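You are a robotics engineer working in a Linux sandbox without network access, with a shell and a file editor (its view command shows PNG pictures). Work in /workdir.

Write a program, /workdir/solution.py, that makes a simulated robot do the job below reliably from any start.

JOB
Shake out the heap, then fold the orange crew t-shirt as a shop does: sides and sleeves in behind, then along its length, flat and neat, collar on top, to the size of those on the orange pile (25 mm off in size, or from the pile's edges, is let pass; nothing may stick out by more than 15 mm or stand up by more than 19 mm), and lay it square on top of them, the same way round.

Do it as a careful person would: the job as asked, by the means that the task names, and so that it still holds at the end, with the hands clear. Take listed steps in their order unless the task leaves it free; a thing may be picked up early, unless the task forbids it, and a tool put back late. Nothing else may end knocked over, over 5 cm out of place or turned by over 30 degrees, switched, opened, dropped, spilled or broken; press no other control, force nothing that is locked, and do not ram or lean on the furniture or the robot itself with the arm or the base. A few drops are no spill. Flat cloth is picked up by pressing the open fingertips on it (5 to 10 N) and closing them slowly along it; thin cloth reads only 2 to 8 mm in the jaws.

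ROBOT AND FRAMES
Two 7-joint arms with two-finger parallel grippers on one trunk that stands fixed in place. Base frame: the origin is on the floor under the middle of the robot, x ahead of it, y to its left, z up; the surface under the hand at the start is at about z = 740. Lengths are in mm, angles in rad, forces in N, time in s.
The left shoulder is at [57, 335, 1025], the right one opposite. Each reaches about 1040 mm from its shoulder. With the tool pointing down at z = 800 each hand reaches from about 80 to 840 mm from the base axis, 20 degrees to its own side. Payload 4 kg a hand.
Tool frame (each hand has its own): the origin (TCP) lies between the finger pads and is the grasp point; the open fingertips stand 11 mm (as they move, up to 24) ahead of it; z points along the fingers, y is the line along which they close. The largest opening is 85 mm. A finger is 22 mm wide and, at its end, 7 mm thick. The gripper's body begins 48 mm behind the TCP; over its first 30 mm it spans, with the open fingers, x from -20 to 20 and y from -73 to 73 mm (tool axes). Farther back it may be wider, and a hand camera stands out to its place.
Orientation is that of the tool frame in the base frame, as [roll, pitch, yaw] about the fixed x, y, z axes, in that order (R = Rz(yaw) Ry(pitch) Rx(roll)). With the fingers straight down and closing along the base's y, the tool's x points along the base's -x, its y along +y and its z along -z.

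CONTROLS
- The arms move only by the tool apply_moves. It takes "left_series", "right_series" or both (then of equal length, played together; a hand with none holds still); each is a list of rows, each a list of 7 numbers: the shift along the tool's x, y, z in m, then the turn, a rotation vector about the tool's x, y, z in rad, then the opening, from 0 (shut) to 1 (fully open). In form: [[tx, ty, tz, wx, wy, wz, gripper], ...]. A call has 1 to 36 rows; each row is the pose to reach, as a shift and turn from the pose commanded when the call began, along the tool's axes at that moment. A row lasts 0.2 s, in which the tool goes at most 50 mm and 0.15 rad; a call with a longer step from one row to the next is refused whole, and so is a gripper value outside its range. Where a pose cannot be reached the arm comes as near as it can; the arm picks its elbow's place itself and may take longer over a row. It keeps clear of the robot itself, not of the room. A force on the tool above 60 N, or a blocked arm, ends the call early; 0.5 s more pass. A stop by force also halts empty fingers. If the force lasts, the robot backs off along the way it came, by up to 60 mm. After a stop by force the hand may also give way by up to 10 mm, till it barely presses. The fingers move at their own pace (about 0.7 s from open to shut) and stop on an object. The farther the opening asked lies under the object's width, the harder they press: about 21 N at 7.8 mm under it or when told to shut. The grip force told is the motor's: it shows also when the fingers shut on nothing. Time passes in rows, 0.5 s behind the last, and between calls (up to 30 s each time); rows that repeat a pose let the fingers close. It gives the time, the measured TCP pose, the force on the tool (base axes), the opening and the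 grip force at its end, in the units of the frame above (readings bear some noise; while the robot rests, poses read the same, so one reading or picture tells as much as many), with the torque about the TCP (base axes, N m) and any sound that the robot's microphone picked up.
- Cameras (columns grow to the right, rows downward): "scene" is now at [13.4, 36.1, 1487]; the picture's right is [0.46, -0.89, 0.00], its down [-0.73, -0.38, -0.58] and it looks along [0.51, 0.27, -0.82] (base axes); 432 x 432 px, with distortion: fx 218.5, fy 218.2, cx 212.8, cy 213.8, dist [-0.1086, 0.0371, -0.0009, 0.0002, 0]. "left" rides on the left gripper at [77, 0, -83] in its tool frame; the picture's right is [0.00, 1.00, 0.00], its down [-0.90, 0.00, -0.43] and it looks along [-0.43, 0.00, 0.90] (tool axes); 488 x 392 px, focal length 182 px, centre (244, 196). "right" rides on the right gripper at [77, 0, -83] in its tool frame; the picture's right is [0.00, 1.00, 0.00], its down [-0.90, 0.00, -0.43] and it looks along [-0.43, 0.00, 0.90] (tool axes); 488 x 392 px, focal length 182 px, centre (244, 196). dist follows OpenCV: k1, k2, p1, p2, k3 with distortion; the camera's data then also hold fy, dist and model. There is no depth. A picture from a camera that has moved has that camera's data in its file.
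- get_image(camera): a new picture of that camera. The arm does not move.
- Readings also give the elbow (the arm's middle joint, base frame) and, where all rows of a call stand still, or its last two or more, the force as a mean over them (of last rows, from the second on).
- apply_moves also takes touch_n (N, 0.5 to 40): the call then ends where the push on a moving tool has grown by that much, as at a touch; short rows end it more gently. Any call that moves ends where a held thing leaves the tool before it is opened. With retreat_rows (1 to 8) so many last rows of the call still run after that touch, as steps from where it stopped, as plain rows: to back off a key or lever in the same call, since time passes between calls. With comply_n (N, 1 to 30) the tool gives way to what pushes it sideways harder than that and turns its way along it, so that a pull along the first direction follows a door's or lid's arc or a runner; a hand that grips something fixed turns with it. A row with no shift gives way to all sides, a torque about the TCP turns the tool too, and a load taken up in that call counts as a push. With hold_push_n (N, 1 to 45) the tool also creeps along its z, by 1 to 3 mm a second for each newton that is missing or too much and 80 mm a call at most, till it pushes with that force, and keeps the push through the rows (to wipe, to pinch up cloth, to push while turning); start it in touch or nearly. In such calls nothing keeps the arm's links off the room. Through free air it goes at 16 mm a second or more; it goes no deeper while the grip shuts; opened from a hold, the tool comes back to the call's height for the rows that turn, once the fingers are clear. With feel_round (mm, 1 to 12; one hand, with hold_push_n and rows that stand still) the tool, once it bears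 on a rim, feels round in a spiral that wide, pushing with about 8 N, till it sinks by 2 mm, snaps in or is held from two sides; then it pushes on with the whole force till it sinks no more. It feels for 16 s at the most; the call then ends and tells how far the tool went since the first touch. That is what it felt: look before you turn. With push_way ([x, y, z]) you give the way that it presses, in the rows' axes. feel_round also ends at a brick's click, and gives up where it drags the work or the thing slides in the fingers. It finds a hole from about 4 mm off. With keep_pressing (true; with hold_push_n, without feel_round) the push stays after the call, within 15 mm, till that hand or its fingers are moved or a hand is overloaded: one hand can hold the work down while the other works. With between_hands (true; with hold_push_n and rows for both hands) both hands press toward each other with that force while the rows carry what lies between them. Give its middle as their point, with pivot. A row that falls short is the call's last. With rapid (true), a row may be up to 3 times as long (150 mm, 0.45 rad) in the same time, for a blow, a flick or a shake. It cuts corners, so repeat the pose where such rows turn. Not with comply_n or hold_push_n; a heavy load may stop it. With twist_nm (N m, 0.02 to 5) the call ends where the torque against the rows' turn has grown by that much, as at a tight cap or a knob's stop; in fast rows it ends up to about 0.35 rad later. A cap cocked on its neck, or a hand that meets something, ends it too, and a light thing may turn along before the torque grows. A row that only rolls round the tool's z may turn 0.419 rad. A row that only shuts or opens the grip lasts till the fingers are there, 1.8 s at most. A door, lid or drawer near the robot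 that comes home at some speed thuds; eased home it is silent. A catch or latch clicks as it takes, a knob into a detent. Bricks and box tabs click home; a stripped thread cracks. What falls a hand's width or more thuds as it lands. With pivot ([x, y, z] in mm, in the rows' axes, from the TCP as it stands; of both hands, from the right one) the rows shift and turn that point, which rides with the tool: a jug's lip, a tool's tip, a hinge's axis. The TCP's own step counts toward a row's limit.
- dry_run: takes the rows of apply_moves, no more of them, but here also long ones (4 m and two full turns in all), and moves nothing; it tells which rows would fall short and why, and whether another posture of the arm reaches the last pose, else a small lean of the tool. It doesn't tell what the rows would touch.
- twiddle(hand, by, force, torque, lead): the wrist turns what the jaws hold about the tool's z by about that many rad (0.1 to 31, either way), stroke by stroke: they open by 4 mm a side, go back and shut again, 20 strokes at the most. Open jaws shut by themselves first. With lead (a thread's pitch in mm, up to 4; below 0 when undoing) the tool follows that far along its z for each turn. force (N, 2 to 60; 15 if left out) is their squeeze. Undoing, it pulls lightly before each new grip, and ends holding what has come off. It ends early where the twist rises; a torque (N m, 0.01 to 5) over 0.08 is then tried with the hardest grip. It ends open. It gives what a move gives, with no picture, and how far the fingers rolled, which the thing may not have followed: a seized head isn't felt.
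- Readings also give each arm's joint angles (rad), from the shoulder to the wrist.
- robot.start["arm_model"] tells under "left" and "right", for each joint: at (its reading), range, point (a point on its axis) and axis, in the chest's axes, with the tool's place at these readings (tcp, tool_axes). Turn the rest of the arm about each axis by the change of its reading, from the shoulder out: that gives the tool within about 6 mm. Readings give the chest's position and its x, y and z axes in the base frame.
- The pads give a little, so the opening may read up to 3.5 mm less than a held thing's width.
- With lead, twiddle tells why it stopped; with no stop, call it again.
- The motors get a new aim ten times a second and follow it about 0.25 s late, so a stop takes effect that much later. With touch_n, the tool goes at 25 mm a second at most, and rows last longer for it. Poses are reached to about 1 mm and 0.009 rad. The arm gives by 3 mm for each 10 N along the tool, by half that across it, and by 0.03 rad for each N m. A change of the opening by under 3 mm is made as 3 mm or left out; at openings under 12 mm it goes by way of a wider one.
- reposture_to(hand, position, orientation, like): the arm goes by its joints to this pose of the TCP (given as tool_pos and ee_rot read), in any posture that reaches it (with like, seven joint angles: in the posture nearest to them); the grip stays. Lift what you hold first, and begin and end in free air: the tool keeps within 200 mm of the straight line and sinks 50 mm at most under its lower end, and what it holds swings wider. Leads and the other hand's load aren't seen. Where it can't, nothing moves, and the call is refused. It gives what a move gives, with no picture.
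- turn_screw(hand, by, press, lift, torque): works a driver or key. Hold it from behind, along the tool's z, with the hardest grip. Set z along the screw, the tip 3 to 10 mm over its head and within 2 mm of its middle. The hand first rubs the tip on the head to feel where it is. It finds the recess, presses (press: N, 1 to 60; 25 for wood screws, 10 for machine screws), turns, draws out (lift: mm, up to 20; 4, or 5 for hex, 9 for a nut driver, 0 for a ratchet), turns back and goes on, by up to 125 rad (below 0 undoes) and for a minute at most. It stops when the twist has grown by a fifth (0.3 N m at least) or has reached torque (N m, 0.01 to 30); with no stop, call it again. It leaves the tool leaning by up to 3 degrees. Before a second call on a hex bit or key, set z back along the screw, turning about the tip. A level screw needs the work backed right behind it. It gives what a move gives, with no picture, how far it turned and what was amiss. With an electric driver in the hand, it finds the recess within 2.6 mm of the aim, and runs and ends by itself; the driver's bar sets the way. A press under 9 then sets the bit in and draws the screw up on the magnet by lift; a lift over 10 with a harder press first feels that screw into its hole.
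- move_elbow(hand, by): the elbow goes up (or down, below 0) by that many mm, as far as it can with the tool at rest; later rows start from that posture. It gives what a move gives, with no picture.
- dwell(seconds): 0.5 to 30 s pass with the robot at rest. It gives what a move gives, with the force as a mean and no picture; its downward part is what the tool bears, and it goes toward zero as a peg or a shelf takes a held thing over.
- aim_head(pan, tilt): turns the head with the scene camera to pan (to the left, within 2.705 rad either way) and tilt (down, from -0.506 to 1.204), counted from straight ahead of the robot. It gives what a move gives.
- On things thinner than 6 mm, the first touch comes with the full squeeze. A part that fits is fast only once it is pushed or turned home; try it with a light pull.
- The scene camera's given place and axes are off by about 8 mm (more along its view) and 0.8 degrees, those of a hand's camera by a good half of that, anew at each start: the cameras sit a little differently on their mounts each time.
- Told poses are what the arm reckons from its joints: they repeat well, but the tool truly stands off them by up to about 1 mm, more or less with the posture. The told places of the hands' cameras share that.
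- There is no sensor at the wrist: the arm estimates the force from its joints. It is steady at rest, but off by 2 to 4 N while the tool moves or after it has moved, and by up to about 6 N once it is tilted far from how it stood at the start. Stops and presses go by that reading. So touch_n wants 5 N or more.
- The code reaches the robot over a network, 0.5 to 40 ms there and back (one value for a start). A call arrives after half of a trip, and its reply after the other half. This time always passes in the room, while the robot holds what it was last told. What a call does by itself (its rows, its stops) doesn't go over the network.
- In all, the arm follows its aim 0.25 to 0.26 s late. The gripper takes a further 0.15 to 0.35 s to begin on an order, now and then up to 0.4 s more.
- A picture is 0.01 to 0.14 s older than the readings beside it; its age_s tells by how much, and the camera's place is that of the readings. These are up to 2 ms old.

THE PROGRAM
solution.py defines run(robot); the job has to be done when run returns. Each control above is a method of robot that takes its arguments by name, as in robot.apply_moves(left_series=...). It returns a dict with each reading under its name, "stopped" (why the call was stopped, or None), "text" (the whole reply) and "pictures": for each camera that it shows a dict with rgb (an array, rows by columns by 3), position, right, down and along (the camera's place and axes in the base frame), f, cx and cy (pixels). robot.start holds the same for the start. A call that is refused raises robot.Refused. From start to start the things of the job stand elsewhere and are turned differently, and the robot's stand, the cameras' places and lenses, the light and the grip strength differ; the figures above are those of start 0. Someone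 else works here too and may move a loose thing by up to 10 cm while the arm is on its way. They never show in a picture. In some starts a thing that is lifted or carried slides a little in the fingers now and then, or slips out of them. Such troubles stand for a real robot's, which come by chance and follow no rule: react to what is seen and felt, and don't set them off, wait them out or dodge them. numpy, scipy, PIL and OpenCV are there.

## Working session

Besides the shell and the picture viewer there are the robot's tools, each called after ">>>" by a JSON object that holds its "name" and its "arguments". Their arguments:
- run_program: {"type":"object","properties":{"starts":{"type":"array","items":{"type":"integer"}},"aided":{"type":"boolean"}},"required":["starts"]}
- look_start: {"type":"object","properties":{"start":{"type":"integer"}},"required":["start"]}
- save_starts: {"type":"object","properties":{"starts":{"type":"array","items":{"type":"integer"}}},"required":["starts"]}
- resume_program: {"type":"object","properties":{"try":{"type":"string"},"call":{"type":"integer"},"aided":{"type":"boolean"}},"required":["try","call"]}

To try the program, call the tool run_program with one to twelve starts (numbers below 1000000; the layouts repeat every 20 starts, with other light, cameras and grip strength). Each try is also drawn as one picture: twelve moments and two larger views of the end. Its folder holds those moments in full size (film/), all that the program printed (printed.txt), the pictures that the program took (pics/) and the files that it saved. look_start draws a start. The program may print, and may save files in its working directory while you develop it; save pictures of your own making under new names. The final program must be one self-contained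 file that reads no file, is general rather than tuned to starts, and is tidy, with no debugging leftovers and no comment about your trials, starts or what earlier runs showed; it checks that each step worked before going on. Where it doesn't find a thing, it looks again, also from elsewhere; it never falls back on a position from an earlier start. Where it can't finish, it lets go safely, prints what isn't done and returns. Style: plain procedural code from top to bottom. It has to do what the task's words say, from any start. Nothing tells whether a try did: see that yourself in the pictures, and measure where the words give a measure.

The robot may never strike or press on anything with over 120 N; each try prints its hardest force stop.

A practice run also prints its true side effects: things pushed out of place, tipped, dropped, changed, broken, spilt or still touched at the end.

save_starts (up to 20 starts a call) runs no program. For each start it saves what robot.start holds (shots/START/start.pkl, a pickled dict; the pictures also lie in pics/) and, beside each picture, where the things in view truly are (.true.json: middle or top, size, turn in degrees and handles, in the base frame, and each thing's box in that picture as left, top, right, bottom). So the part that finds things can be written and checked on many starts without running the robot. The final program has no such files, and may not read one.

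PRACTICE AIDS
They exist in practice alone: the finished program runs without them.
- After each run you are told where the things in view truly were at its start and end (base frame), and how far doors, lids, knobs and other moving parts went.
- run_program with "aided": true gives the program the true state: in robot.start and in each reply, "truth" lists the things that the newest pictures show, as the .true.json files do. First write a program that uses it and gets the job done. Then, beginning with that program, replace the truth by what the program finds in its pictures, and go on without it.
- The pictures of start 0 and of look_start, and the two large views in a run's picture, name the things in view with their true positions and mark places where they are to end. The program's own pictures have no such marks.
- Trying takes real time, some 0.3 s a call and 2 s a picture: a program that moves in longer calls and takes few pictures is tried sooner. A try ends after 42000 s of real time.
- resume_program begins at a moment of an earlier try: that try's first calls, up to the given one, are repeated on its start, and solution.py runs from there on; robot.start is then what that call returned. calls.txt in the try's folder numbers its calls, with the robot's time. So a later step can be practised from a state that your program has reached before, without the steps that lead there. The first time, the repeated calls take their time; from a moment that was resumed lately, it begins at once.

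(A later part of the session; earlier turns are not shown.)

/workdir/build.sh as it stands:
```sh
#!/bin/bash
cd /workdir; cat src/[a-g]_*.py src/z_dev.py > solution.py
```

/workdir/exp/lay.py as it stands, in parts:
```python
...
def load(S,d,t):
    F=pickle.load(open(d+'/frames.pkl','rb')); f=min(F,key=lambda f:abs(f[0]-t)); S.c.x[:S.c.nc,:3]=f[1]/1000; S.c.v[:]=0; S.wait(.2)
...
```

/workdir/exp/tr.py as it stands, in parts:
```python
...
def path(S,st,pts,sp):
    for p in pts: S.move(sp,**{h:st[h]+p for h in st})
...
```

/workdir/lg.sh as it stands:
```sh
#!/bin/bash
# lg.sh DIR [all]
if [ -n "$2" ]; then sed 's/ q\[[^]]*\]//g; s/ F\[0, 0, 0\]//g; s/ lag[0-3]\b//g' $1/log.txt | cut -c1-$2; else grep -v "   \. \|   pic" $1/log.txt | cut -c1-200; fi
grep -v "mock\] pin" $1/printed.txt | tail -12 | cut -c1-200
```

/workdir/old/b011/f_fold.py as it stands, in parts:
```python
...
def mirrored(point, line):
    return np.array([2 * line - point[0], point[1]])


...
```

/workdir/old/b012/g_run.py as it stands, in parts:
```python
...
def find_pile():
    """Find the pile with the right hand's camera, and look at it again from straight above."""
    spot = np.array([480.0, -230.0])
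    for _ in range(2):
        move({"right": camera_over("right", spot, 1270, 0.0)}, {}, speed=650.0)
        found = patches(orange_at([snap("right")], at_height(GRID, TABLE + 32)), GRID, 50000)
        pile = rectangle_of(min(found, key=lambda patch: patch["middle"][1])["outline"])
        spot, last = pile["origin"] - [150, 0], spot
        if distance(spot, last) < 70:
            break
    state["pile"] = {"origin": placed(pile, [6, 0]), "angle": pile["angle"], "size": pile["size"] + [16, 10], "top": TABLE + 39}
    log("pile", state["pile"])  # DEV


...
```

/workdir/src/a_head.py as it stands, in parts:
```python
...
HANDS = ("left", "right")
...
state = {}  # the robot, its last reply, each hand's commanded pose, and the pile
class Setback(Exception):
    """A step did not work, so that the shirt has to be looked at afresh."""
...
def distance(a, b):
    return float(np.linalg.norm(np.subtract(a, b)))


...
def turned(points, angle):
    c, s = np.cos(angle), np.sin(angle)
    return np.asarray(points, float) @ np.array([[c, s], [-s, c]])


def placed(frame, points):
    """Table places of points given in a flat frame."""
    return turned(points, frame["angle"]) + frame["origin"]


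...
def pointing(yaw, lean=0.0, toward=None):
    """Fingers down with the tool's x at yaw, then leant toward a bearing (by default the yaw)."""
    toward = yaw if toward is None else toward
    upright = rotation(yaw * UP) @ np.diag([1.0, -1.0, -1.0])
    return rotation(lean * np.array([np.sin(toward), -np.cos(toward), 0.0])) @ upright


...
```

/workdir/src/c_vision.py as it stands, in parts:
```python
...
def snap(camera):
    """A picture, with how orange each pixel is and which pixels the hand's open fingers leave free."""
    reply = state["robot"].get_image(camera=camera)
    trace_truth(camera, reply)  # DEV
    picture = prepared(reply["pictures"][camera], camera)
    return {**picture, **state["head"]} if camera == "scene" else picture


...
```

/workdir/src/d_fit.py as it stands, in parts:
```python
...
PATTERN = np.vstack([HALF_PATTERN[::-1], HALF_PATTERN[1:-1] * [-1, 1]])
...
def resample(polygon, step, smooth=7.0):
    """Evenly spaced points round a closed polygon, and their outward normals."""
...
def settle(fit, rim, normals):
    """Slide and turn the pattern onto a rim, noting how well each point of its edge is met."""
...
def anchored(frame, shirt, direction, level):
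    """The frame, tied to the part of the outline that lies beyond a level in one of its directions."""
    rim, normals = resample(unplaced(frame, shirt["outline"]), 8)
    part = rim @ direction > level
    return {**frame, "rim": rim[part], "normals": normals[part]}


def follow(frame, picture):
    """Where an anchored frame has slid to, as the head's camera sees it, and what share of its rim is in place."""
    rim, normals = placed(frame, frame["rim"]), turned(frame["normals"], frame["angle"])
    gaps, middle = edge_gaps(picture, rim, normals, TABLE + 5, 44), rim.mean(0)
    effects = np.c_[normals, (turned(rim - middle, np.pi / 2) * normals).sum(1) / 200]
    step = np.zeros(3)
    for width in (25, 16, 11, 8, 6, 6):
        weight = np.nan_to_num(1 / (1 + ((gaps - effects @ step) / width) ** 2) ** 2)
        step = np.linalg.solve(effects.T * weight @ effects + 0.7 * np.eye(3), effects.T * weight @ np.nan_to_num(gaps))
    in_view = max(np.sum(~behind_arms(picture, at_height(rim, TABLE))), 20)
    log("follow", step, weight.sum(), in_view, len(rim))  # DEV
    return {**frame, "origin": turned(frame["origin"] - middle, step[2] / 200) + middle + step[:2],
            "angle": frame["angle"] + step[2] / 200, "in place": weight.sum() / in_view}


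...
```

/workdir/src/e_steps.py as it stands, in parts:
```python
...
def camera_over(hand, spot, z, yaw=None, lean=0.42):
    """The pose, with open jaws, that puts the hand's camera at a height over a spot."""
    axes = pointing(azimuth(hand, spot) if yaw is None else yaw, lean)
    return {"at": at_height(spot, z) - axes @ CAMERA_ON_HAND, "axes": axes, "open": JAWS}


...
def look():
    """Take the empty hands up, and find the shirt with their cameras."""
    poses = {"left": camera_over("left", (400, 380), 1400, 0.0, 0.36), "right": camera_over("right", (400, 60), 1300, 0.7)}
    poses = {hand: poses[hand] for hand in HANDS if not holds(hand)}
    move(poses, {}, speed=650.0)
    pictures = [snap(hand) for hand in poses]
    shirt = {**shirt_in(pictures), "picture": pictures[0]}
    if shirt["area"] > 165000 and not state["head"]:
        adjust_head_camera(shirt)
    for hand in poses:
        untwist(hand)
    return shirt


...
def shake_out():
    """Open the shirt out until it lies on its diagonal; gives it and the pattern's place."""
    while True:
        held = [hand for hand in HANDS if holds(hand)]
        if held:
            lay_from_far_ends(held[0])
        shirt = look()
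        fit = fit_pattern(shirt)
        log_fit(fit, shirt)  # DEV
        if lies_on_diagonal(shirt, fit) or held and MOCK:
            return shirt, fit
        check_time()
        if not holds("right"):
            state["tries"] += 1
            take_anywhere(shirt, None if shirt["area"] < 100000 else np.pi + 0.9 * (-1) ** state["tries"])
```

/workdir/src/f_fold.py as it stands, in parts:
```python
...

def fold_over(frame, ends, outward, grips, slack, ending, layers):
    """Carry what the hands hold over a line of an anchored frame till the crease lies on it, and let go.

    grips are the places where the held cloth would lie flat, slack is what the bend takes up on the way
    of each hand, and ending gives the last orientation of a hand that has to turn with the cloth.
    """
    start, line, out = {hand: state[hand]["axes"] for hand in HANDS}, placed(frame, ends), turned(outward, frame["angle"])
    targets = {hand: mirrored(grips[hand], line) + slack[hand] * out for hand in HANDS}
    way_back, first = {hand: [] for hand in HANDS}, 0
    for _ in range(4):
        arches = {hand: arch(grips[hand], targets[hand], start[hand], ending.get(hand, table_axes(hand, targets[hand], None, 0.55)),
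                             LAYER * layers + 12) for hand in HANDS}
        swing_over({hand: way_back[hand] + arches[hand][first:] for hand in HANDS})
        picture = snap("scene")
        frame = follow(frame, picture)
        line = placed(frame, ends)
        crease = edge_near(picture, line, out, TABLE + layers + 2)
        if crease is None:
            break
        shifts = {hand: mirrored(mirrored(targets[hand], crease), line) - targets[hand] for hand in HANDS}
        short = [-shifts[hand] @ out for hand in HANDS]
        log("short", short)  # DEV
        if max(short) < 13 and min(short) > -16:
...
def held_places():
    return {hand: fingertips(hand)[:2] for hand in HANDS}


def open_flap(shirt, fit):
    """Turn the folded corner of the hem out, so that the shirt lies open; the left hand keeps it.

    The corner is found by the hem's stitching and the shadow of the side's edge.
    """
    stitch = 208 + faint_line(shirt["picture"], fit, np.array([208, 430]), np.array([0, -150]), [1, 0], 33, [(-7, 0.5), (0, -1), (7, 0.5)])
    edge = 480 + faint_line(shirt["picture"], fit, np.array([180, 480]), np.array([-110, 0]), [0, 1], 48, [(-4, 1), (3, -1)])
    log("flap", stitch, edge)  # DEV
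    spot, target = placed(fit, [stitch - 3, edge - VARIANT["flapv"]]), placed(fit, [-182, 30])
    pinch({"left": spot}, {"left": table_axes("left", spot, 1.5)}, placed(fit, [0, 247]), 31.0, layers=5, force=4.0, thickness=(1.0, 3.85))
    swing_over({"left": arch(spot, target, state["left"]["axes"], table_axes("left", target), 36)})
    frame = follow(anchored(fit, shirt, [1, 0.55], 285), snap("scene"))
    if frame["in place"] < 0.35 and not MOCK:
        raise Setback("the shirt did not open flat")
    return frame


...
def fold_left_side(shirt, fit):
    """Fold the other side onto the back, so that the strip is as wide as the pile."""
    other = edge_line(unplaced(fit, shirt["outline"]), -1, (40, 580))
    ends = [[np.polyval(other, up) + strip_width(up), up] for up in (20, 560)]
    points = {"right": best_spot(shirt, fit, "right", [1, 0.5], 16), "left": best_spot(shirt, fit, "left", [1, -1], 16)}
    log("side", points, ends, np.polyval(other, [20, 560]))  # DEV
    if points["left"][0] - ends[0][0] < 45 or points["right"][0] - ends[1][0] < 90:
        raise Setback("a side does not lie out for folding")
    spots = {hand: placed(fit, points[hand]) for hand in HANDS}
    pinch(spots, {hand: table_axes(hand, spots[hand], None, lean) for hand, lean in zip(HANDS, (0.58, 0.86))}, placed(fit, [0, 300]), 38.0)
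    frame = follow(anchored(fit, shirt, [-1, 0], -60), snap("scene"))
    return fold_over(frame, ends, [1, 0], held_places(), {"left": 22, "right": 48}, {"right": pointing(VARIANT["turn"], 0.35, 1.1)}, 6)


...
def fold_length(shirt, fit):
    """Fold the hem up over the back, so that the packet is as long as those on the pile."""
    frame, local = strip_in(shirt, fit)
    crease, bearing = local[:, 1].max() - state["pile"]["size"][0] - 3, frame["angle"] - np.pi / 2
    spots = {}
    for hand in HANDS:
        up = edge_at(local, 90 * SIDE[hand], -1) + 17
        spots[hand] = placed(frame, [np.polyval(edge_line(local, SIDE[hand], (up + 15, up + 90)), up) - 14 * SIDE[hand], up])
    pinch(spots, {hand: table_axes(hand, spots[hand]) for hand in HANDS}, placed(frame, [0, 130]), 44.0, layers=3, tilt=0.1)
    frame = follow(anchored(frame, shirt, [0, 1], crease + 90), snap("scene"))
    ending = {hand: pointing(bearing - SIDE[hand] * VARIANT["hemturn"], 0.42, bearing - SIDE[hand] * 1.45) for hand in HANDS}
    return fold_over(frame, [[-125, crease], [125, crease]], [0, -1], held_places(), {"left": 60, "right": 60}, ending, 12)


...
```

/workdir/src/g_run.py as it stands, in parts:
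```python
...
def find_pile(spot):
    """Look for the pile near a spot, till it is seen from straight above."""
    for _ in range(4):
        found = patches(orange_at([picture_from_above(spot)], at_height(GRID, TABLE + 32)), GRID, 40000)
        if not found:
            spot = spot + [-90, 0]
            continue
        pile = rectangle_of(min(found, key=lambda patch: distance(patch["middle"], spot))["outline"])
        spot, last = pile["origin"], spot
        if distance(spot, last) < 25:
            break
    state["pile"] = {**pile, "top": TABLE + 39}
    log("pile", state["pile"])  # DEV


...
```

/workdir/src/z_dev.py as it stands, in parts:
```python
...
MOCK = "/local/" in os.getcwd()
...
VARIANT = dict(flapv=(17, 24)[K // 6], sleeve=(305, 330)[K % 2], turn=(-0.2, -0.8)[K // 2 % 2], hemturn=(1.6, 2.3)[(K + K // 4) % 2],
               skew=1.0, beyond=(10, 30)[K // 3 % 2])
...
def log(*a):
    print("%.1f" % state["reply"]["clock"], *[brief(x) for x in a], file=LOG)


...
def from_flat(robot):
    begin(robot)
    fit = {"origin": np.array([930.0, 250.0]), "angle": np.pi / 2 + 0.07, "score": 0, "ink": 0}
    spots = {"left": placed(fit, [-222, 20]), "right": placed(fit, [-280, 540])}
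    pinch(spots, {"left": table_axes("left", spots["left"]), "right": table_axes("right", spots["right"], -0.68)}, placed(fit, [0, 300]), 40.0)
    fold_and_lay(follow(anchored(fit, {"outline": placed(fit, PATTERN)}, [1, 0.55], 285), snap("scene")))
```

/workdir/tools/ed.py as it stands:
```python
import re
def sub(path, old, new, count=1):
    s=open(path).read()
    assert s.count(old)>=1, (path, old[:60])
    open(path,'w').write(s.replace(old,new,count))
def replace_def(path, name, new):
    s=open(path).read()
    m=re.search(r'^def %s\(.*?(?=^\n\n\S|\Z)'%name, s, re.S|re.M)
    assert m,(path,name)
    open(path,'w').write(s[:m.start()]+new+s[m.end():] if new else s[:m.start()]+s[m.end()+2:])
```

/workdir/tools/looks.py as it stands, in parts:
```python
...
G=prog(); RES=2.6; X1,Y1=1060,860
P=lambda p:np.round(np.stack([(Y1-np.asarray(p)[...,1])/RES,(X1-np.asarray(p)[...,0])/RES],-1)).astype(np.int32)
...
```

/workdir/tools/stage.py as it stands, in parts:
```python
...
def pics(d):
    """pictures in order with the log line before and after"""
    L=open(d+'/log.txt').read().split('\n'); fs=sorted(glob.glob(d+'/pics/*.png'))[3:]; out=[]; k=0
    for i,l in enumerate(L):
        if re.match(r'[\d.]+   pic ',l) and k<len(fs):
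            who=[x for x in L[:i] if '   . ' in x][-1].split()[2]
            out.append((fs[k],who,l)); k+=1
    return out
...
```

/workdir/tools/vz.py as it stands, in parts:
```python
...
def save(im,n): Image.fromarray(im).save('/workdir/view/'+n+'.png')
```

```bash
cd /workdir; tail -n 3 /tmp/f2.txt; ./lg.sh local/f_2 170 | grep -v "  pic"; ls local/f_2
```

```text
2.9   . begin<from_flat 12 | l [524,471,1143] w85.0 | r [526,-248,1136] w85.0  t0
4.9   . picture_from_above<find_pile 2 | r [526,-250,1136] w85.0  t0
5.8   . picture_from_above<find_pile 2 | r [554,-305,1136] w85.0  t1
5.8 pile {origin=[647,-304] angle=0.26 size=[352,273] top=779}
5.8 pinch {left=[926,27] right=[411,-67]} 40
8.1   . press_and_shut<pinch 9 | l [912,32,769] F[0, 0, 6] w40.0 lag4 | r [411,-67,768] F[0, 0, 6] w40.0 lag4  t2
9.0   . press_and_shut<pinch 2 | l [912,32,771] F[0, 0, 16] w1.5 lag5 | r [411,-67,769] F[0, 0, 16] w1.5 lag5  t4
10.3   . press_and_shut<pinch 4 | l [912,32,790] w1.5 | r [411,-67,788] w1.5  t6
10.3 follow [10,14,6.06] 20 31 127
11.0   . fold_right_side<fold_and_lay 1 | r [411,-67,804] w1.5  t7
13.5   . swing_over<fold_over 10 | l [917,212,789] w1.5 | r [388,237,788] w1.5  t12
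13.5 follow [-4.05,10,9] 30 37 127
13.5 edge 28 0.04 0.68 [21,-34]
13.5 short [37,-71]
16.4   . swing_over<fold_over 12 | l [900,247,789] w1.5 | r [374,165,788] w1.5  t16
16.4 follow [-2.43,3.12,3.23] 34 39 127
16.4 edge 32 0.04 0.77 [10,3.90]
16.4 short [19,7.20]
18.1   . swing_over<fold_over 6 | l [896,265,789] w1.5 | r [371,172,788] w1.5  t19
18.1 follow [6.90,-3.21,-7.85] 22 40 127
18.1 edge 32 0.04 0.77 [-20,-2.03]
18.1 short [-39,-2.88]
21.0   . swing_over<fold_over 12 | l [906,228,789] w1.5 | r [378,170,788] w1.5  t24
21.0 follow [-6.12,4.21,7.44] 32 37 127
21.0 edge 32 0.04 0.77 [21,3.40]
21.0 short [39,5.18]
21.7   . fold_over<fold_right_side 1 | l [906,228,782] w1.5 | r [378,170,781] w1.5  t25
23.1   . let_go<fold_over 4 | l [902,266,879] w24.0 | r [374,208,879] w24.0  t27
25.0   . look<fold_and_lay 7 | l [358,380,1294] w85.0 | r [372,37,1192] w85.0  t27
25.0 head [0.64,-0.40,0.09,-0.35,1.41,-1.26] 194 0.76
25.0 FIT {score=0 origin=[941,261] angle=1.67 ink=0 face=None area=255 neck=0.62 sh=[0.42,0.90] sl=[0.00,0.73] side=[0.00,0.96] hem=[0.00,0.96]}
25.0 side {right=[338,497] left=[226,20]} [[139,20],[140,560]] [-117,-134]
25.0 pinch {left=[900,484] right=[414,550]} 38
27.3   . press_and_shut<pinch 9 | l [888,482,770] F[0, 0, 6] w38.0 | r [407,534,768] F[0, 0, 7] w38.0 lag4  t29
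28.2   . press_and_shut<pinch 2 | l [887,482,771] F[0, 0, 16] w1.9 lag5 | r [407,533,769] F[0, 0, 16] w1.9 lag5  t30
29.5   . press_and_shut<pinch 4 | l [887,482,790] w1.9 | r [407,533,788] w1.9  t32
29.5 follow [1.24,2.98,1.63] 73 87 133
32.0   . swing_over<fold_over 10 | l [902,344,791] w1.9 | r [445,201,788] w1.9  t37
32.0 follow [-2.31,-0.12,0.92] 49 62 133
32.0 edge 40 0.04 0.96 [5.13,5.30]
32.0 short [10,11]
32.7   . fold_over<fold_left_side 1 | l [902,344,784] w1.9 | r [445,200,781] w1.9  t38
34.2   . let_go<fold_over 4 | l [906,306,881] w24.0 | r [449,163,879] w24.0  t40
36.1   . look<fold_and_lay 7 | l [358,380,1294] w85.0 | r [372,37,1192] w85.0  t41
36.1 strip [[-121,-141],[143,144]] -8 664
36.1 pinch {left=[914,396] right=[928,156]} 44
38.4   . press_and_shut<pinch 9 | l [904,397,771] F[0, 0, 5] w44.0 | r [912,146,767] F[0, 0, 5] w44.0  t43
39.3   . press_and_shut<pinch 2 | l [903,397,769] F[0, 0, 5] w2.4 | r [911,145,766] F[0, 0, 11] w2.4  t44
40.6   . press_and_shut<pinch 4 | l [903,397,792] w2.4 | r [911,145,787] w2.4  t47
40.6 follow [2.22,2.27,-1.04] 87 103 103
43.9   . swing_over<fold_over 14 | l [383,343,801] w2.4 | r [427,88,801] w2.4  t53
43.9 follow [-3.65,-2.06,-0.42] 46 64 103
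43.9 edge 38 0.04 0.91 [8,8]
43.9 short [17,16]
46.4   . swing_over<fold_over 10 | l [367,341,801] w2.4 | r [410,85,801] w2.4  t58
46.4 follow [-2.13,-2.72,0.58] 42 64 103
46.4 edge 38 0.04 0.91 [4.84,0.79]
46.4 short [1.50,9]
47.1   . fold_over<fold_length 1 | l [367,341,794] w2.4 | r [410,85,794] w2.4  t60
48.5   . let_go<fold_over 4 | l [329,337,892] w23.5 | r [373,81,892] w23.5  t63
51.0   . picture_from_above<find_pile 10 | r [554,-304,1136] w85.0  t68
51.0 pile {origin=[648,-304] angle=0.26 size=[352,273] top=779}
53.7   . picture_from_above<lift_onto_pile 11 | l [480,660,1150] w84.6 | r [354,216,1136] w85.0  t72
53.7 strip [[-151,-139],[173,159]] 299 666
53.7 packet [300,305] 363
53.7 pinch {left=[604,355] right=[625,140]} 64
56.2   . press_and_shut<pinch 10 | l [606,359,771] F[0, 0, 21] w64.0 lag8 | r [627,135,769] F[0, 0, 15] w64.0 lag6  t74
57.1   . press_and_shut<pinch 2 | l [607,360,767] F[0, 0, 12] w2.2 lag4 | r [627,134,770] F[0, 0, 3] w3.7  t76
58.4   . press_and_shut<pinch 4 | l [607,360,787] w2.2 lag9 | r [627,134,793] w3.7  t79
59.1   . spread_out<pinch 1 | l [607,360,773] w2.2 | r [627,134,772] w3.7  t81
60.6   . spread_out<pinch 3 | l [607,360,807] w64.0 | r [626,134,806] w64.0 lag4  t84
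60.6 pinch {left=[598,349] right=[618,143]} 78
61.9   . press_and_shut<pinch 4 | l [600,352,764] F[0, 0, 8] w78.1 lag5 | r [620,141,764] F[0, 0, 11] w78.1 lag5  t87
62.8   . press_and_shut<pinch 2 | l [601,354,772] F[0, 0, 18] w7.1 lag6 | r [622,139,772] F[0, 0, 18] w5.6 lag5  t90
64.1   . press_and_shut<pinch 4 | l [601,354,791] w7.1 | r [621,139,791] w5.6  t93
67.6   . lift_onto_pile<fold_and_lay 15 | l [550,174,1186] w7.1 | r [556,-56,1184] w5.6  t101
67.6 hangs [[-182,-119],[209,94]] 366
69.9   . lift_onto_pile<fold_and_lay 9 | l [804,-133,1172] w7.1 | r [859,-356,1168] w5.6  t106
69.9 over pile
73.4   . lift_onto_pile<fold_and_lay 15 | l [465,-231,825] w7.1 | r [541,-448,835] F[0, 0, 33] w5.6 lag10  t116
74.3   . lift_onto_pile<fold_and_lay 2 | l [465,-231,825] w7.1 | r [540,-448,821] F[0, 0, 22] w5.6  t120
74.3 on pile
75.7   . let_go<lift_onto_pile 4 | l [418,-243,923] w30.0 | r [494,-460,912] w29.8 lag12  t125
76.6   . let_go<lift_onto_pile 2 | l [418,-243,925] w30.0 | r [494,-460,926] w29.8  t128
78.5   . finale<fold_and_lay 7 | l [587,95,888] w85.0 | r [554,-245,1138] w84.8  t135
79.6   . finale<fold_and_lay 3 | r [554,-364,1138] w84.8  t139
END t=80 active=64 real=141 maxF=44 {'arms': (24, 30.2), 'mast': (13, 66.0), 'table': (30, 40.0), 'wall': (98, 11.6), 'self': (124, 47.8)}
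arms.json
end.npy
film.png
frames.pkl
log.txt
pics
printed.txt
tape.json
```

```bash
cd /workdir; cat tools/looks.py | head -30; cat > tools/t5.py <<'EOF'
import sys,re; sys.path[:0]=['/workdir/tools','/workdir/sim']
import numpy as np, cv2, vz, kin
from looks import G
from stage import pics
from scipy.spatial.transform import Rotation as R
def reply_at(d,n):
    """approximate arm readings at the n-th picture"""
    L=open(d+'/log.txt').read().split('\n'); k=0; q={}
    for l in L:
        for h,m in re.findall(r'\| ([lr]) \[[^|]*?q(\[[^\]]*\])',l): q[{'l':'left','r':'right'}[h]]=eval(m)
        if re.match(r'[\d.]+   pic ',l):
            if k==n: break
            k+=1
    r={'clock':0}
    for h in q:
        p,Rm,J=kin.fk(h,np.array(q[h]))[:3]
        r[h+'_tool_pos']=p; r[h+'_ee_rot']=R.from_matrix(Rm).as_euler('xyz'); r[h+'_elbow']=J[3]
    return r
if __name__=='__main__':
    d=sys.argv[1]; P=pics(d); st=G['state']; G['log']=lambda *a: print(*[np.round(x,1) if not isinstance(x,(str,dict)) else x for x in a])
    ox,oy,a=map(float,re.findall(r'pile \{origin=\[([-\d.]+),([-\d.]+)\] angle=([-\d.]+)',open(d+'/log.txt').read())[-1])
    st['pile']=dict(origin=np.array([ox,oy]),angle=a,size=np.array([352,273]),top=779); st['head']={}
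    idx=[i for i,(f,w,l) in enumerate(P) if w.startswith('look<shake') and f.endswith('left.png')][1]
    pic=G['prepared'](vz.load(P[idx][0]),'left'); shirt=G['shirt_in']([pic]); fit=G['fit_pattern'](shirt); print(fit['origin'],fit['angle'])
    cal=[i for i,(f,w,l) in enumerate(P) if w.startswith('look') and f.endswith('scene.png')][0]
    j=max(i for i in range(cal) if P[i][0].endswith('left.png')); sh2=G['shirt_in']([G['prepared'](vz.load(P[j][0]),'left')])
    st['reply']=reply_at(d,cal); G['snap']=lambda c: G['prepared'](vz.load(P[cal][0]),'scene'); G['adjust_head_camera'](sh2)
    an=G['anchored'](fit,shirt,[1,0.55],285); ims=[]
    for i,(f,w,l) in enumerate(P):
        if i>idx and f.endswith('scene.png') and w.startswith('swing') and len(ims)<4:
            st['reply']=reply_at(d,i); p={**G['prepared'](vz.load(f),'scene'),**st['head']}
            fr=G['follow'](an,p); print(f,np.round(fr['origin']),round(fr['angle'],3),round(fr['in place'],2))
            im=cv2.resize(p['rgb'][170:400,70:330],None,fx=2,fy=2,interpolation=cv2.INTER_CUBIC)
            rim=G['at_height'](G['placed'](fr,fr['rim']),745); hid=G['behind_arms'](p,rim); c,r=G['pixels'](p,rim)
            for x,y,h in zip(c,r,hid): cv2.circle(im,(int((x-70)*2+1),int((y-170)*2+1)),1,(255,0,0) if h else (0,255,0),-1)
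            ims.append(im)
    vz.save(np.hstack(ims),'x')
EOF
python3 tools/t5.py runs/012_start146
```

```text
"""looks.py NAME DIR... : ortho views of every look (left+right pair) with fit overlay; mock truth beside it"""
import sys,glob,re,os; sys.path[:0]=['/workdir/sim','/workdir/tools']
import numpy as np, cv2, vz
from PIL import Image
def prog():
    g={}; exec(''.join(open(f).read() for f in sorted(glob.glob('/workdir/src/[a-g]_*.py'))),g); return g
G=prog(); RES=2.6; X1,Y1=1060,860
P=lambda p:np.round(np.stack([(Y1-np.asarray(p)[...,1])/RES,(X1-np.asarray(p)[...,0])/RES],-1)).astype(np.int32)
def pile_of(d):
    m=re.search(r'pile \{origin=\[(.*?),(.*?)\] angle=(.*?) size=\[(.*?),(.*?)\]',open(d+'/log.txt').read()); v=list(map(float,m.groups()))
    return dict(origin=np.array(v[:2]),angle=v[2],size=np.array(v[3:]),top=779.)
def pairs(d):
    fs=sorted(glob.glob(d+'/pics/*_left.png'))
    for f in fs:
        n=int(os.path.basename(f).split('_')[0]); r=f'{d}/pics/{n+1:03d}_right.png'
        if n and os.path.exists(r): yield f,r
def panel(d,f,r,truth=True):
    ps=[G['prepared'](vz.load(x),c) for x,c in((f,'left'),(r,'right'))]; G['state']['pile']=pile_of(d)
    im=vz.ortho(ps[0],744,150,X1,-130,Y1,RES,False).copy()
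    try:
        sh=G['shirt_in'](ps); fit=G['fit_pattern'](sh)
        for p,m in zip(P(G['placed'](fit,G['EDGE'])),fit['met']): cv2.circle(im,tuple(map(int,p)),1,(0,255,0) if m>.5 else(0,0,255),-1)
        t='%.0f ink%.0f a%.0f'%(fit['score'],fit['ink'],sh['area']/1000)
    except Exception as e: t=str(e)[:20]
    cv2.putText(im,d[-5:]+' '+os.path.basename(f)[:3]+' '+t,(2,12),0,.45,(255,255,0)); out=[im]
    if truth and os.path.exists(f[:-4]+'.npy'):
        import pins
        global S
        if 'S' not in globals(): S=pins.Sim()
        X=np.load(f[:-4]+'.npy').astype(float); H,W=im.shape[:2]; c=(X1-H*RES/2,Y1-W*RES/2)
[914.5731209  267.37850355] 1.6746550757453305
head [-0.9 -0.4  0.3 -0.7  0.8 -1.4] 197 0.8
follow [ 2.2 -3.9  0.1] 18.0 35 128
runs/012_start146/pics/044_scene.png [917. 264.] 1.675 0.51
follow [ 6.4 -3.   2. ] 11.1 32 128
runs/012_start146/pics/047_scene.png [923. 269.] 1.685 0.35
follow [ 8.8 -3.1  1.2] 13.3 35 128
runs/012_start146/pics/049_scene.png [924. 267.] 1.68 0.38
follow [ 9.  -2.8  1.2] 13.0 35 128
runs/012_start146/pics/051_scene.png [925. 268.] 1.681 0.37
```

View /workdir/view/x.png

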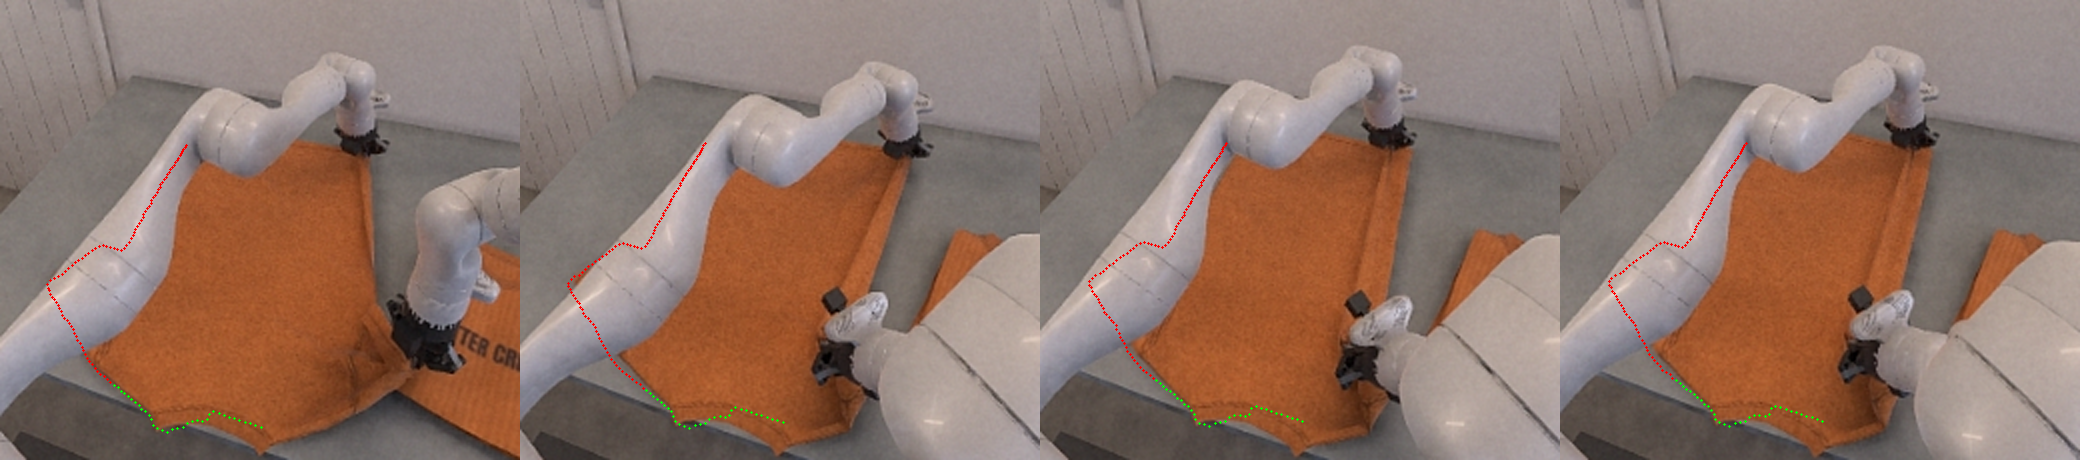

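```bash
cd /workdir; python3 - <<'EOF'
import sys; sys.path[:0]=['tools']
from ed import *
sub('src/d_fit.py','0.7 * np.eye(3), effects.T * weight @ np.nan_to_num(gaps))','np.diag([1.5, 1.5, 25]), effects.T * weight @ np.nan_to_num(gaps))')
sub('src/e_steps.py','camera_over("left", (400, 380), 1400, 0.0, 0.36)','camera_over("left", (345, 380), 1400, 0.0, 0.41)')
sub('src/f_fold.py','def fold_over(frame, ends,','def fold_over(anchor, ends,')
sub('src/f_fold.py','''    start, line, out = {hand: state[hand]["axes"] for hand in HANDS}, placed(frame, ends), turned(outward, frame["angle"])
    targets = {hand: mirrored(grips[hand], line) + slack[hand] * out for hand in HANDS}
''','''    start, out = {hand: state[hand]["axes"] for hand in HANDS}, turned(outward, anchor["angle"])
    line = placed(follow(anchor, snap("scene")), ends)
    targets = {hand: mirrored(grips[hand], line) + slack[hand] * out for hand in HANDS}
''')
sub('src/f_fold.py','frame = follow(frame, picture)','frame = follow(anchor, picture)')
sub('src/f_fold.py','''    frame = follow(anchored(fit, shirt, [1, 0.55], 285), snap("scene"))
    if frame["in place"] < 0.35 and not MOCK:
        raise Setback("the shirt did not open flat")
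    return frame
''','''    anchor = anchored(fit, shirt, [1, 0.55], 262)
    if follow(anchor, snap("scene"))["in place"] < 0.35 and not MOCK:
        raise Setback("the shirt did not open flat")
    return anchor
''')
sub('src/f_fold.py','''    frame = follow(anchored(fit, shirt, [-1, 0], -60), snap("scene"))
    return fold_over(frame, ends, [1, 0], held_places(), {"left": 22, "right": 48}, {"right": pointing(VARIANT["turn"], 0.35, 1.1)}, 6)''',
'''    return fold_over(anchored(fit, shirt, [-1, 0], -60), ends, [1, 0], held_places(), {"left": 22, "right": 48},
                     {"right": pointing(VARIANT["turn"], 0.35, 1.1)}, 6)''')
sub('src/f_fold.py','''    frame = follow(anchored(frame, shirt, [0, 1], crease + 90), snap("scene"))
''','')
sub('src/f_fold.py','''    return fold_over(frame, [[-125, crease], [125, crease]], [0, -1], held_places(), {"left": 60, "right": 60}, ending, 12)''',
'''    return fold_over(anchored(frame, shirt, [0, 1], crease + 90), [[-125, crease], [125, crease]], [0, -1], held_places(),
                     {"left": 60, "right": 60}, ending, 12)''')
sub('src/z_dev.py','follow(anchored(fit, {"outline": placed(fit, PATTERN)}, [1, 0.55], 285), snap("scene"))','anchored(fit, {"outline": placed(fit, PATTERN)}, [1, 0.55], 262)')
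sub('src/z_dev.py','''"origin": np.array([930.0, 250.0])''','''"origin": np.array([930.0, 250.0])''')
sub('src/z_dev.py','''    spots = {"left": placed(fit, [-222, 20])''','''    shirt = look()
    fit = settle(fit, *resample(shirt["outline"], 4))
    spots = {"left": placed(fit, [-222, 20])''')
sub('src/z_dev.py','anchored(fit, {"outline": placed(fit, PATTERN)}, [1, 0.55], 262)','anchored(fit, shirt, [1, 0.55], 262)')
sub('src/z_dev.py','"right": placed(fit, [-280, 540])','"right": placed(fit, [-330, 520])')
sub('src/g_run.py','''key=lambda patch: distance(patch["middle"], spot))''','''key=lambda patch: patch["middle"][1])''')
EOF
./build.sh; (VAR=0 python3 tools/ff.py 2 > /tmp/f1.txt 2>&1 &) ; VAR=3 python3 tools/ff.py 3 > /tmp/f2.txt 2>&1; sleep 8; tail -n 2 /tmp/f1.txt; tail -n 2 /tmp/f2.txt; for k in 2 3; do ./lg.sh local/f_$k 150 | grep -v "  pic" | grep -v "press_and"; python3 tools/clr.py local/f_$k; done
```

```text
2.9   . begin<from_flat 12 | l [524,471,1143] w85.0 | r [526,-248,1136] w85.0  t0
4.9   . picture_from_above<find_pile 2 | r [526,-250,1136] w85.0  t0
5.8   . picture_from_above<find_pile 2 | r [554,-305,1136] w85.0  t0
5.8 pile {origin=[647,-304] angle=0.26 size=[352,273] top=779}
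7.3   . look<from_flat 5 | l [308,380,1293] w85.0 | r [373,36,1193] w85.0  t1
7.3 head [0.50,-0.15,-0.82,-0.21,1.06,-1.24] 216 0.86
7.3 pinch {left=[930,29] right=[438,-113]} 40
12.7   . fold_right_side<fold_and_lay 1 | r [438,-113,804] w1.5  t8
12.7 follow [1.08,-2.66,0.23] 33 36 141
15.2   . swing_over<fold_over 10 | l [904,182,789] w1.5 | r [379,198,788] w1.5  t13
15.2 follow [0.05,-1.83,0.20] 41 43 141
15.2 edge 28 0.04 0.68 [-14,-14]
15.2 short [-28,-29]
18.1   . swing_over<fold_over 12 | l [906,155,789] w1.5 | r [381,169,788] w1.5  t17
18.1 follow [-0.32,-1.90,0.20] 39 41 141
18.1 edge 26 0.11 0.70 [-1.32,1.42]
18.1 short [-2.62,2.71]
18.8   . fold_over<fold_right_side 1 | l [906,155,782] w1.5 | r [381,170,781] w1.5  t19
20.2   . let_go<fold_over 4 | l [904,193,879] w24.0 | r [378,208,879] w24.0  t21
22.1   . look<fold_and_lay 7 | l [308,380,1292] w85.0 | r [372,37,1192] w85.0  t22
22.1 FIT {score=0 origin=[934,258] angle=1.65 ink=0 face=None area=267 neck=0.76 sh=[0.60,0.96] sl=[0.00,0.68] side=[0.00,0.98] hem=[0.00,0.97]}
22.1 side {right=[337,491] left=[222,19]} [[120,20],[118,560]] [-136,-156]
22.1 pinch {left=[897,478] right=[417,553]} 38
26.6 follow [0.95,6.70,0.59] 72 84 136
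29.1   . swing_over<fold_over 10 | l [900,312,791] w1.9 | r [447,170,788] w1.9  t32
29.1 follow [-0.44,5.93,0.86] 71 90 136
29.1 edge 40 0.04 0.96 [12,6.07]
29.1 short [24,14]
30.8   . swing_over<fold_over 6 | l [900,288,791] w1.9 | r [445,156,788] w1.9  t35
30.8 follow [-0.27,4.87,1.23] 69 91 136
30.8 edge 40 0.04 0.96 [0.26,4.13]
30.8 short [0.47,7.24]
31.5   . fold_over<fold_left_side 1 | l [900,287,784] w1.9 | r [445,156,781] w1.9  t36
33.0   . let_go<fold_over 4 | l [903,250,881] w24.0 | r [448,118,879] w24.0  t39
34.9   . look<fold_and_lay 7 | l [308,380,1292] w85.0 | r [372,37,1192] w85.0  t39
34.9 strip [[-141,-166],[110,122]] -13 667
34.9 pinch {left=[920,361] right=[920,135]} 44
39.4 follow [-0.89,3.11,0.38] 80 101 101
42.7   . swing_over<fold_over 14 | l [362,314,803] w2.4 | r [409,73,803] w2.4  t52
42.7 follow [-1.53,-1.26,0.13] 44 62 101
42.7 edge 38 0.09 0.96 [14,15]
42.7 short [30,28]
45.2   . swing_over<fold_over 10 | l [333,310,803] w2.4 | r [382,69,803] w2.4  t57
45.2 follow [-2.16,-2.86,0.16] 38 56 101
45.2 edge 39 0.04 0.94 [6.61,-0.45]
45.2 short [-0.60,12]
45.9   . fold_over<fold_length 1 | l [333,310,796] w2.4 | r [381,68,796] w2.4  t59
47.3   . let_go<fold_over 4 | l [295,306,893] w23.5 | r [344,65,894] w23.5  t63
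49.2   . picture_from_above<find_pile 7 | r [554,-304,1136] w85.0  t64
49.2 pile {origin=[647,-304] angle=0.26 size=[352,273] top=779}
51.5   . picture_from_above<lift_onto_pile 9 | l [480,660,1150] w85.0 | r [351,198,1136] w85.0  t64
51.5 strip [[-172,-177],[150,200]] 302 668
51.5 packet [313,303] 360
51.5 pinch {left=[600,313] right=[619,98]} 64
56.9   . spread_out<pinch 1 | l [603,318,772] w2.2 | r [622,93,772] w2.2  t73
58.4   . spread_out<pinch 3 | l [603,318,806] w64.0 | r [622,93,807] w64.0  t76
58.4 pinch {left=[594,308] right=[612,102]} 78
65.4   . lift_onto_pile<fold_and_lay 15 | l [550,173,1182] w5.6 | r [556,-56,1181] w5.6  t91
65.4 hangs [[-206,-109],[204,158]] 359
67.5   . lift_onto_pile<fold_and_lay 8 | l [784,-137,1155] w5.6 | r [839,-361,1182] w5.6  t95
67.5 over pile
70.8   . lift_onto_pile<fold_and_lay 14 | l [481,-226,822] w5.6 | r [527,-452,826] w5.6  t103
70.8 on pile
72.2   . let_go<lift_onto_pile 4 | l [435,-238,920] w29.8 | r [481,-464,924] w29.8  t106
74.1   . finale<fold_and_lay 7 | l [587,95,887] w84.8 | r [554,-244,1136] w84.8  t110
75.2   . finale<fold_and_lay 3 | r [554,-364,1137] w84.8  t112
76.5   . finale<fold_and_lay 4 | r [684,-212,868] w40.0  t115
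80.0   . finale<fold_and_lay 15 | r [726,-366,865] w40.0  t122
81.3   . finale<fold_and_lay 4 | l [588,96,887] w84.8 | r [554,-244,1136] w85.0  t124
82.4   . finale<fold_and_lay 3 | r [554,-364,1137] w85.0  t127
2.9   . begin<from_flat 12 | l [524,471,1142] w85.0 | r [525,-248,1136] w85.0  t0
4.9   . picture_from_above<find_pile 2 | r [526,-250,1136] w85.0  t0
5.8   . picture_from_above<find_pile 2 | r [512,-313,1136] w85.0  t1
5.8 pile {origin=[606,-313] angle=-0.00 size=[348,271] top=779}
7.1   . look<from_flat 4 | l [308,380,1293] w85.0 | r [373,35,1193] w85.0  t1
7.1 head [0.76,-0.46,-0.20,-0.19,0.52,0.18] 218 0.91
7.1 pinch {left=[910,25] right=[419,-119]} 40
12.5   . fold_right_side<fold_and_lay 1 | r [419,-119,804] w1.5  t8
12.5 follow [0.43,-0.34,0.09] 36 37 138
15.0   . swing_over<fold_over 10 | l [883,185,788] w1.5 | r [355,224,788] w1.5  t12
15.0 follow [-1.02,-1.06,-0.05] 33 35 138
15.0 edge 23 0.18 0.70 [-15,-21]
15.0 short [-31,-42]
17.9   . swing_over<fold_over 12 | l [885,154,788] w1.5 | r [356,182,788] w1.5  t17
17.9 follow [-1.06,0.26,-0.13] 39 43 138
17.9 edge 24 0.11 0.65 [15,-16]
17.9 short [29,-32]
20.7   . swing_over<fold_over 12 | l [877,182,788] w1.5 | r [347,150,788] w1.5  t22
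20.7 follow [-1.12,-1.34,-0.49] 47 50 138
20.7 edge 30 0.06 0.75 [-2.23,4.54]
20.7 short [-4.30,9]
21.4   . fold_over<fold_right_side 1 | l [877,182,782] w1.5 | r [347,150,781] w1.5  t23
22.9   . let_go<fold_over 4 | l [874,220,879] w24.0 | r [344,188,879] w24.0  t26
24.8   . look<fold_and_lay 7 | l [308,380,1292] w85.0 | r [372,37,1192] w85.0  t26
24.8 FIT {score=0 origin=[919,253] angle=1.67 ink=0 face=None area=262 neck=0.72 sh=[0.68,0.97] sl=[0.00,0.65] side=[0.00,0.96] hem=[0.00,0.74]}
24.8 side {right=[339,490] left=[219,29]} [[124,20],[112,560]] [-129,-160]
24.8 pinch {left=[870,469] right=[399,544]} 38
29.3 follow [1.31,6.75,0.07] 63 78 135
31.8   . swing_over<fold_over 10 | l [876,315,790] w1.9 | r [442,151,788] w1.9  t36
31.8 follow [0.52,2.65,1.53] 68 87 135
31.8 edge 35 0.16 0.96 [-31,-13]
31.8 short [-62,-31]
34.7   . swing_over<fold_over 12 | l [871,376,790] w1.9 | r [448,182,788] w1.9  t42
34.7 follow [0.07,1.86,1.00] 60 80 135
34.7 edge 32 0.23 0.96 [6.25,3.57]
34.7 short [12,8]
35.4   . fold_over<fold_left_side 1 | l [871,376,784] w1.9 | r [448,182,781] w1.9  t43
36.8   . let_go<fold_over 4 | l [874,338,881] w24.0 | r [452,144,879] w24.0  t46
38.7   . look<fold_and_lay 7 | l [308,380,1292] w85.0 | r [372,37,1192] w85.0  t46
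38.7 strip [[-131,-174],[136,108]] -3.12 668
38.7 pinch {left=[893,366] right=[892,130]} 44
43.2 follow [-0.00,6.12,0.23] 80 101 101
46.5   . swing_over<fold_over 14 | l [337,290,801] w2.4 | r [412,46,801] w2.4  t59
46.5 follow [0.13,3.09,0.14] 43 60 101
46.5 edge 39 0.04 0.94 [3.06,-1.14]
46.5 short [-1.78,6.06]
47.2   . fold_over<fold_length 1 | l [337,290,794] w2.4 | r [412,46,794] w2.4  t61
48.7   . let_go<fold_over 4 | l [299,284,892] w23.5 | r [374,40,892] w23.5  t64
51.2   . picture_from_above<find_pile 10 | r [512,-313,1136] w85.0  t66
51.2 pile {origin=[604,-313] angle=-0.00 size=[346,271] top=779}
53.9   . picture_from_above<lift_onto_pile 11 | l [480,660,1150] w84.6 | r [341,187,1136] w85.0  t66
53.9 strip [[-188,-185],[184,186]] 299 657
53.9 packet [303,300] 355
53.9 pinch {left=[586,319] right=[620,105]} 64
59.3   . spread_out<pinch 1 | l [588,324,774] F[0, 0, 6] w2.2 | r [624,101,772] w2.2  t75
60.7   . spread_out<pinch 3 | l [588,324,808] w64.0 | r [624,101,806] w64.0  t78
60.7 pinch {left=[580,313] right=[613,109]} 78
67.7   . lift_onto_pile<fold_and_lay 15 | l [550,173,1178] w5.6 | r [556,-56,1176] w5.6  t93
67.7 hangs [[-206,-120],[277,135]] 374
70.0   . lift_onto_pile<fold_and_lay 9 | l [792,-192,1162] w5.6 | r [794,-422,1162] w5.6  t98
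70.0 over pile
73.5   . lift_onto_pile<fold_and_lay 15 | l [451,-198,828] F[0, 0, 5] w5.6 | r [470,-424,825] F[0, 0, 1] w5.6  t107
73.5 on pile
75.0   . let_go<lift_onto_pile 4 | l [402,-198,924] w29.8 | r [421,-424,922] w29.8  t111
76.7   . finale<fold_and_lay 6 | l [544,86,888] w85.0 | r [511,-254,1136] w85.0  t115
77.8   . finale<fold_and_lay 3 | r [511,-373,1136] w85.0  t117
END t=78 active=57 real=119 maxF=55 {'arms': (41, 29.8), 'mast': (61, 14.8), 'table': (45, 41.2), 'wall': (118, 41.4), 'self': (84, 48.0)}
26.5:53 27.5:69 29.0:64 29.5:55 30.0:44 33.0:60Traceback (most recent call last):
  File "/workdir/tools/clr.py", line 3, in <module>
    fr=pickle.load(open(sys.argv[1]+'/frames.pkl','rb'))
                   ~~~~^^^^^^^^^^^^^^^^^^^^^^^^^^^^^^^^
FileNotFoundError: [Errno 2] No such file or directory: 'local/f_2/frames.pkl'
```

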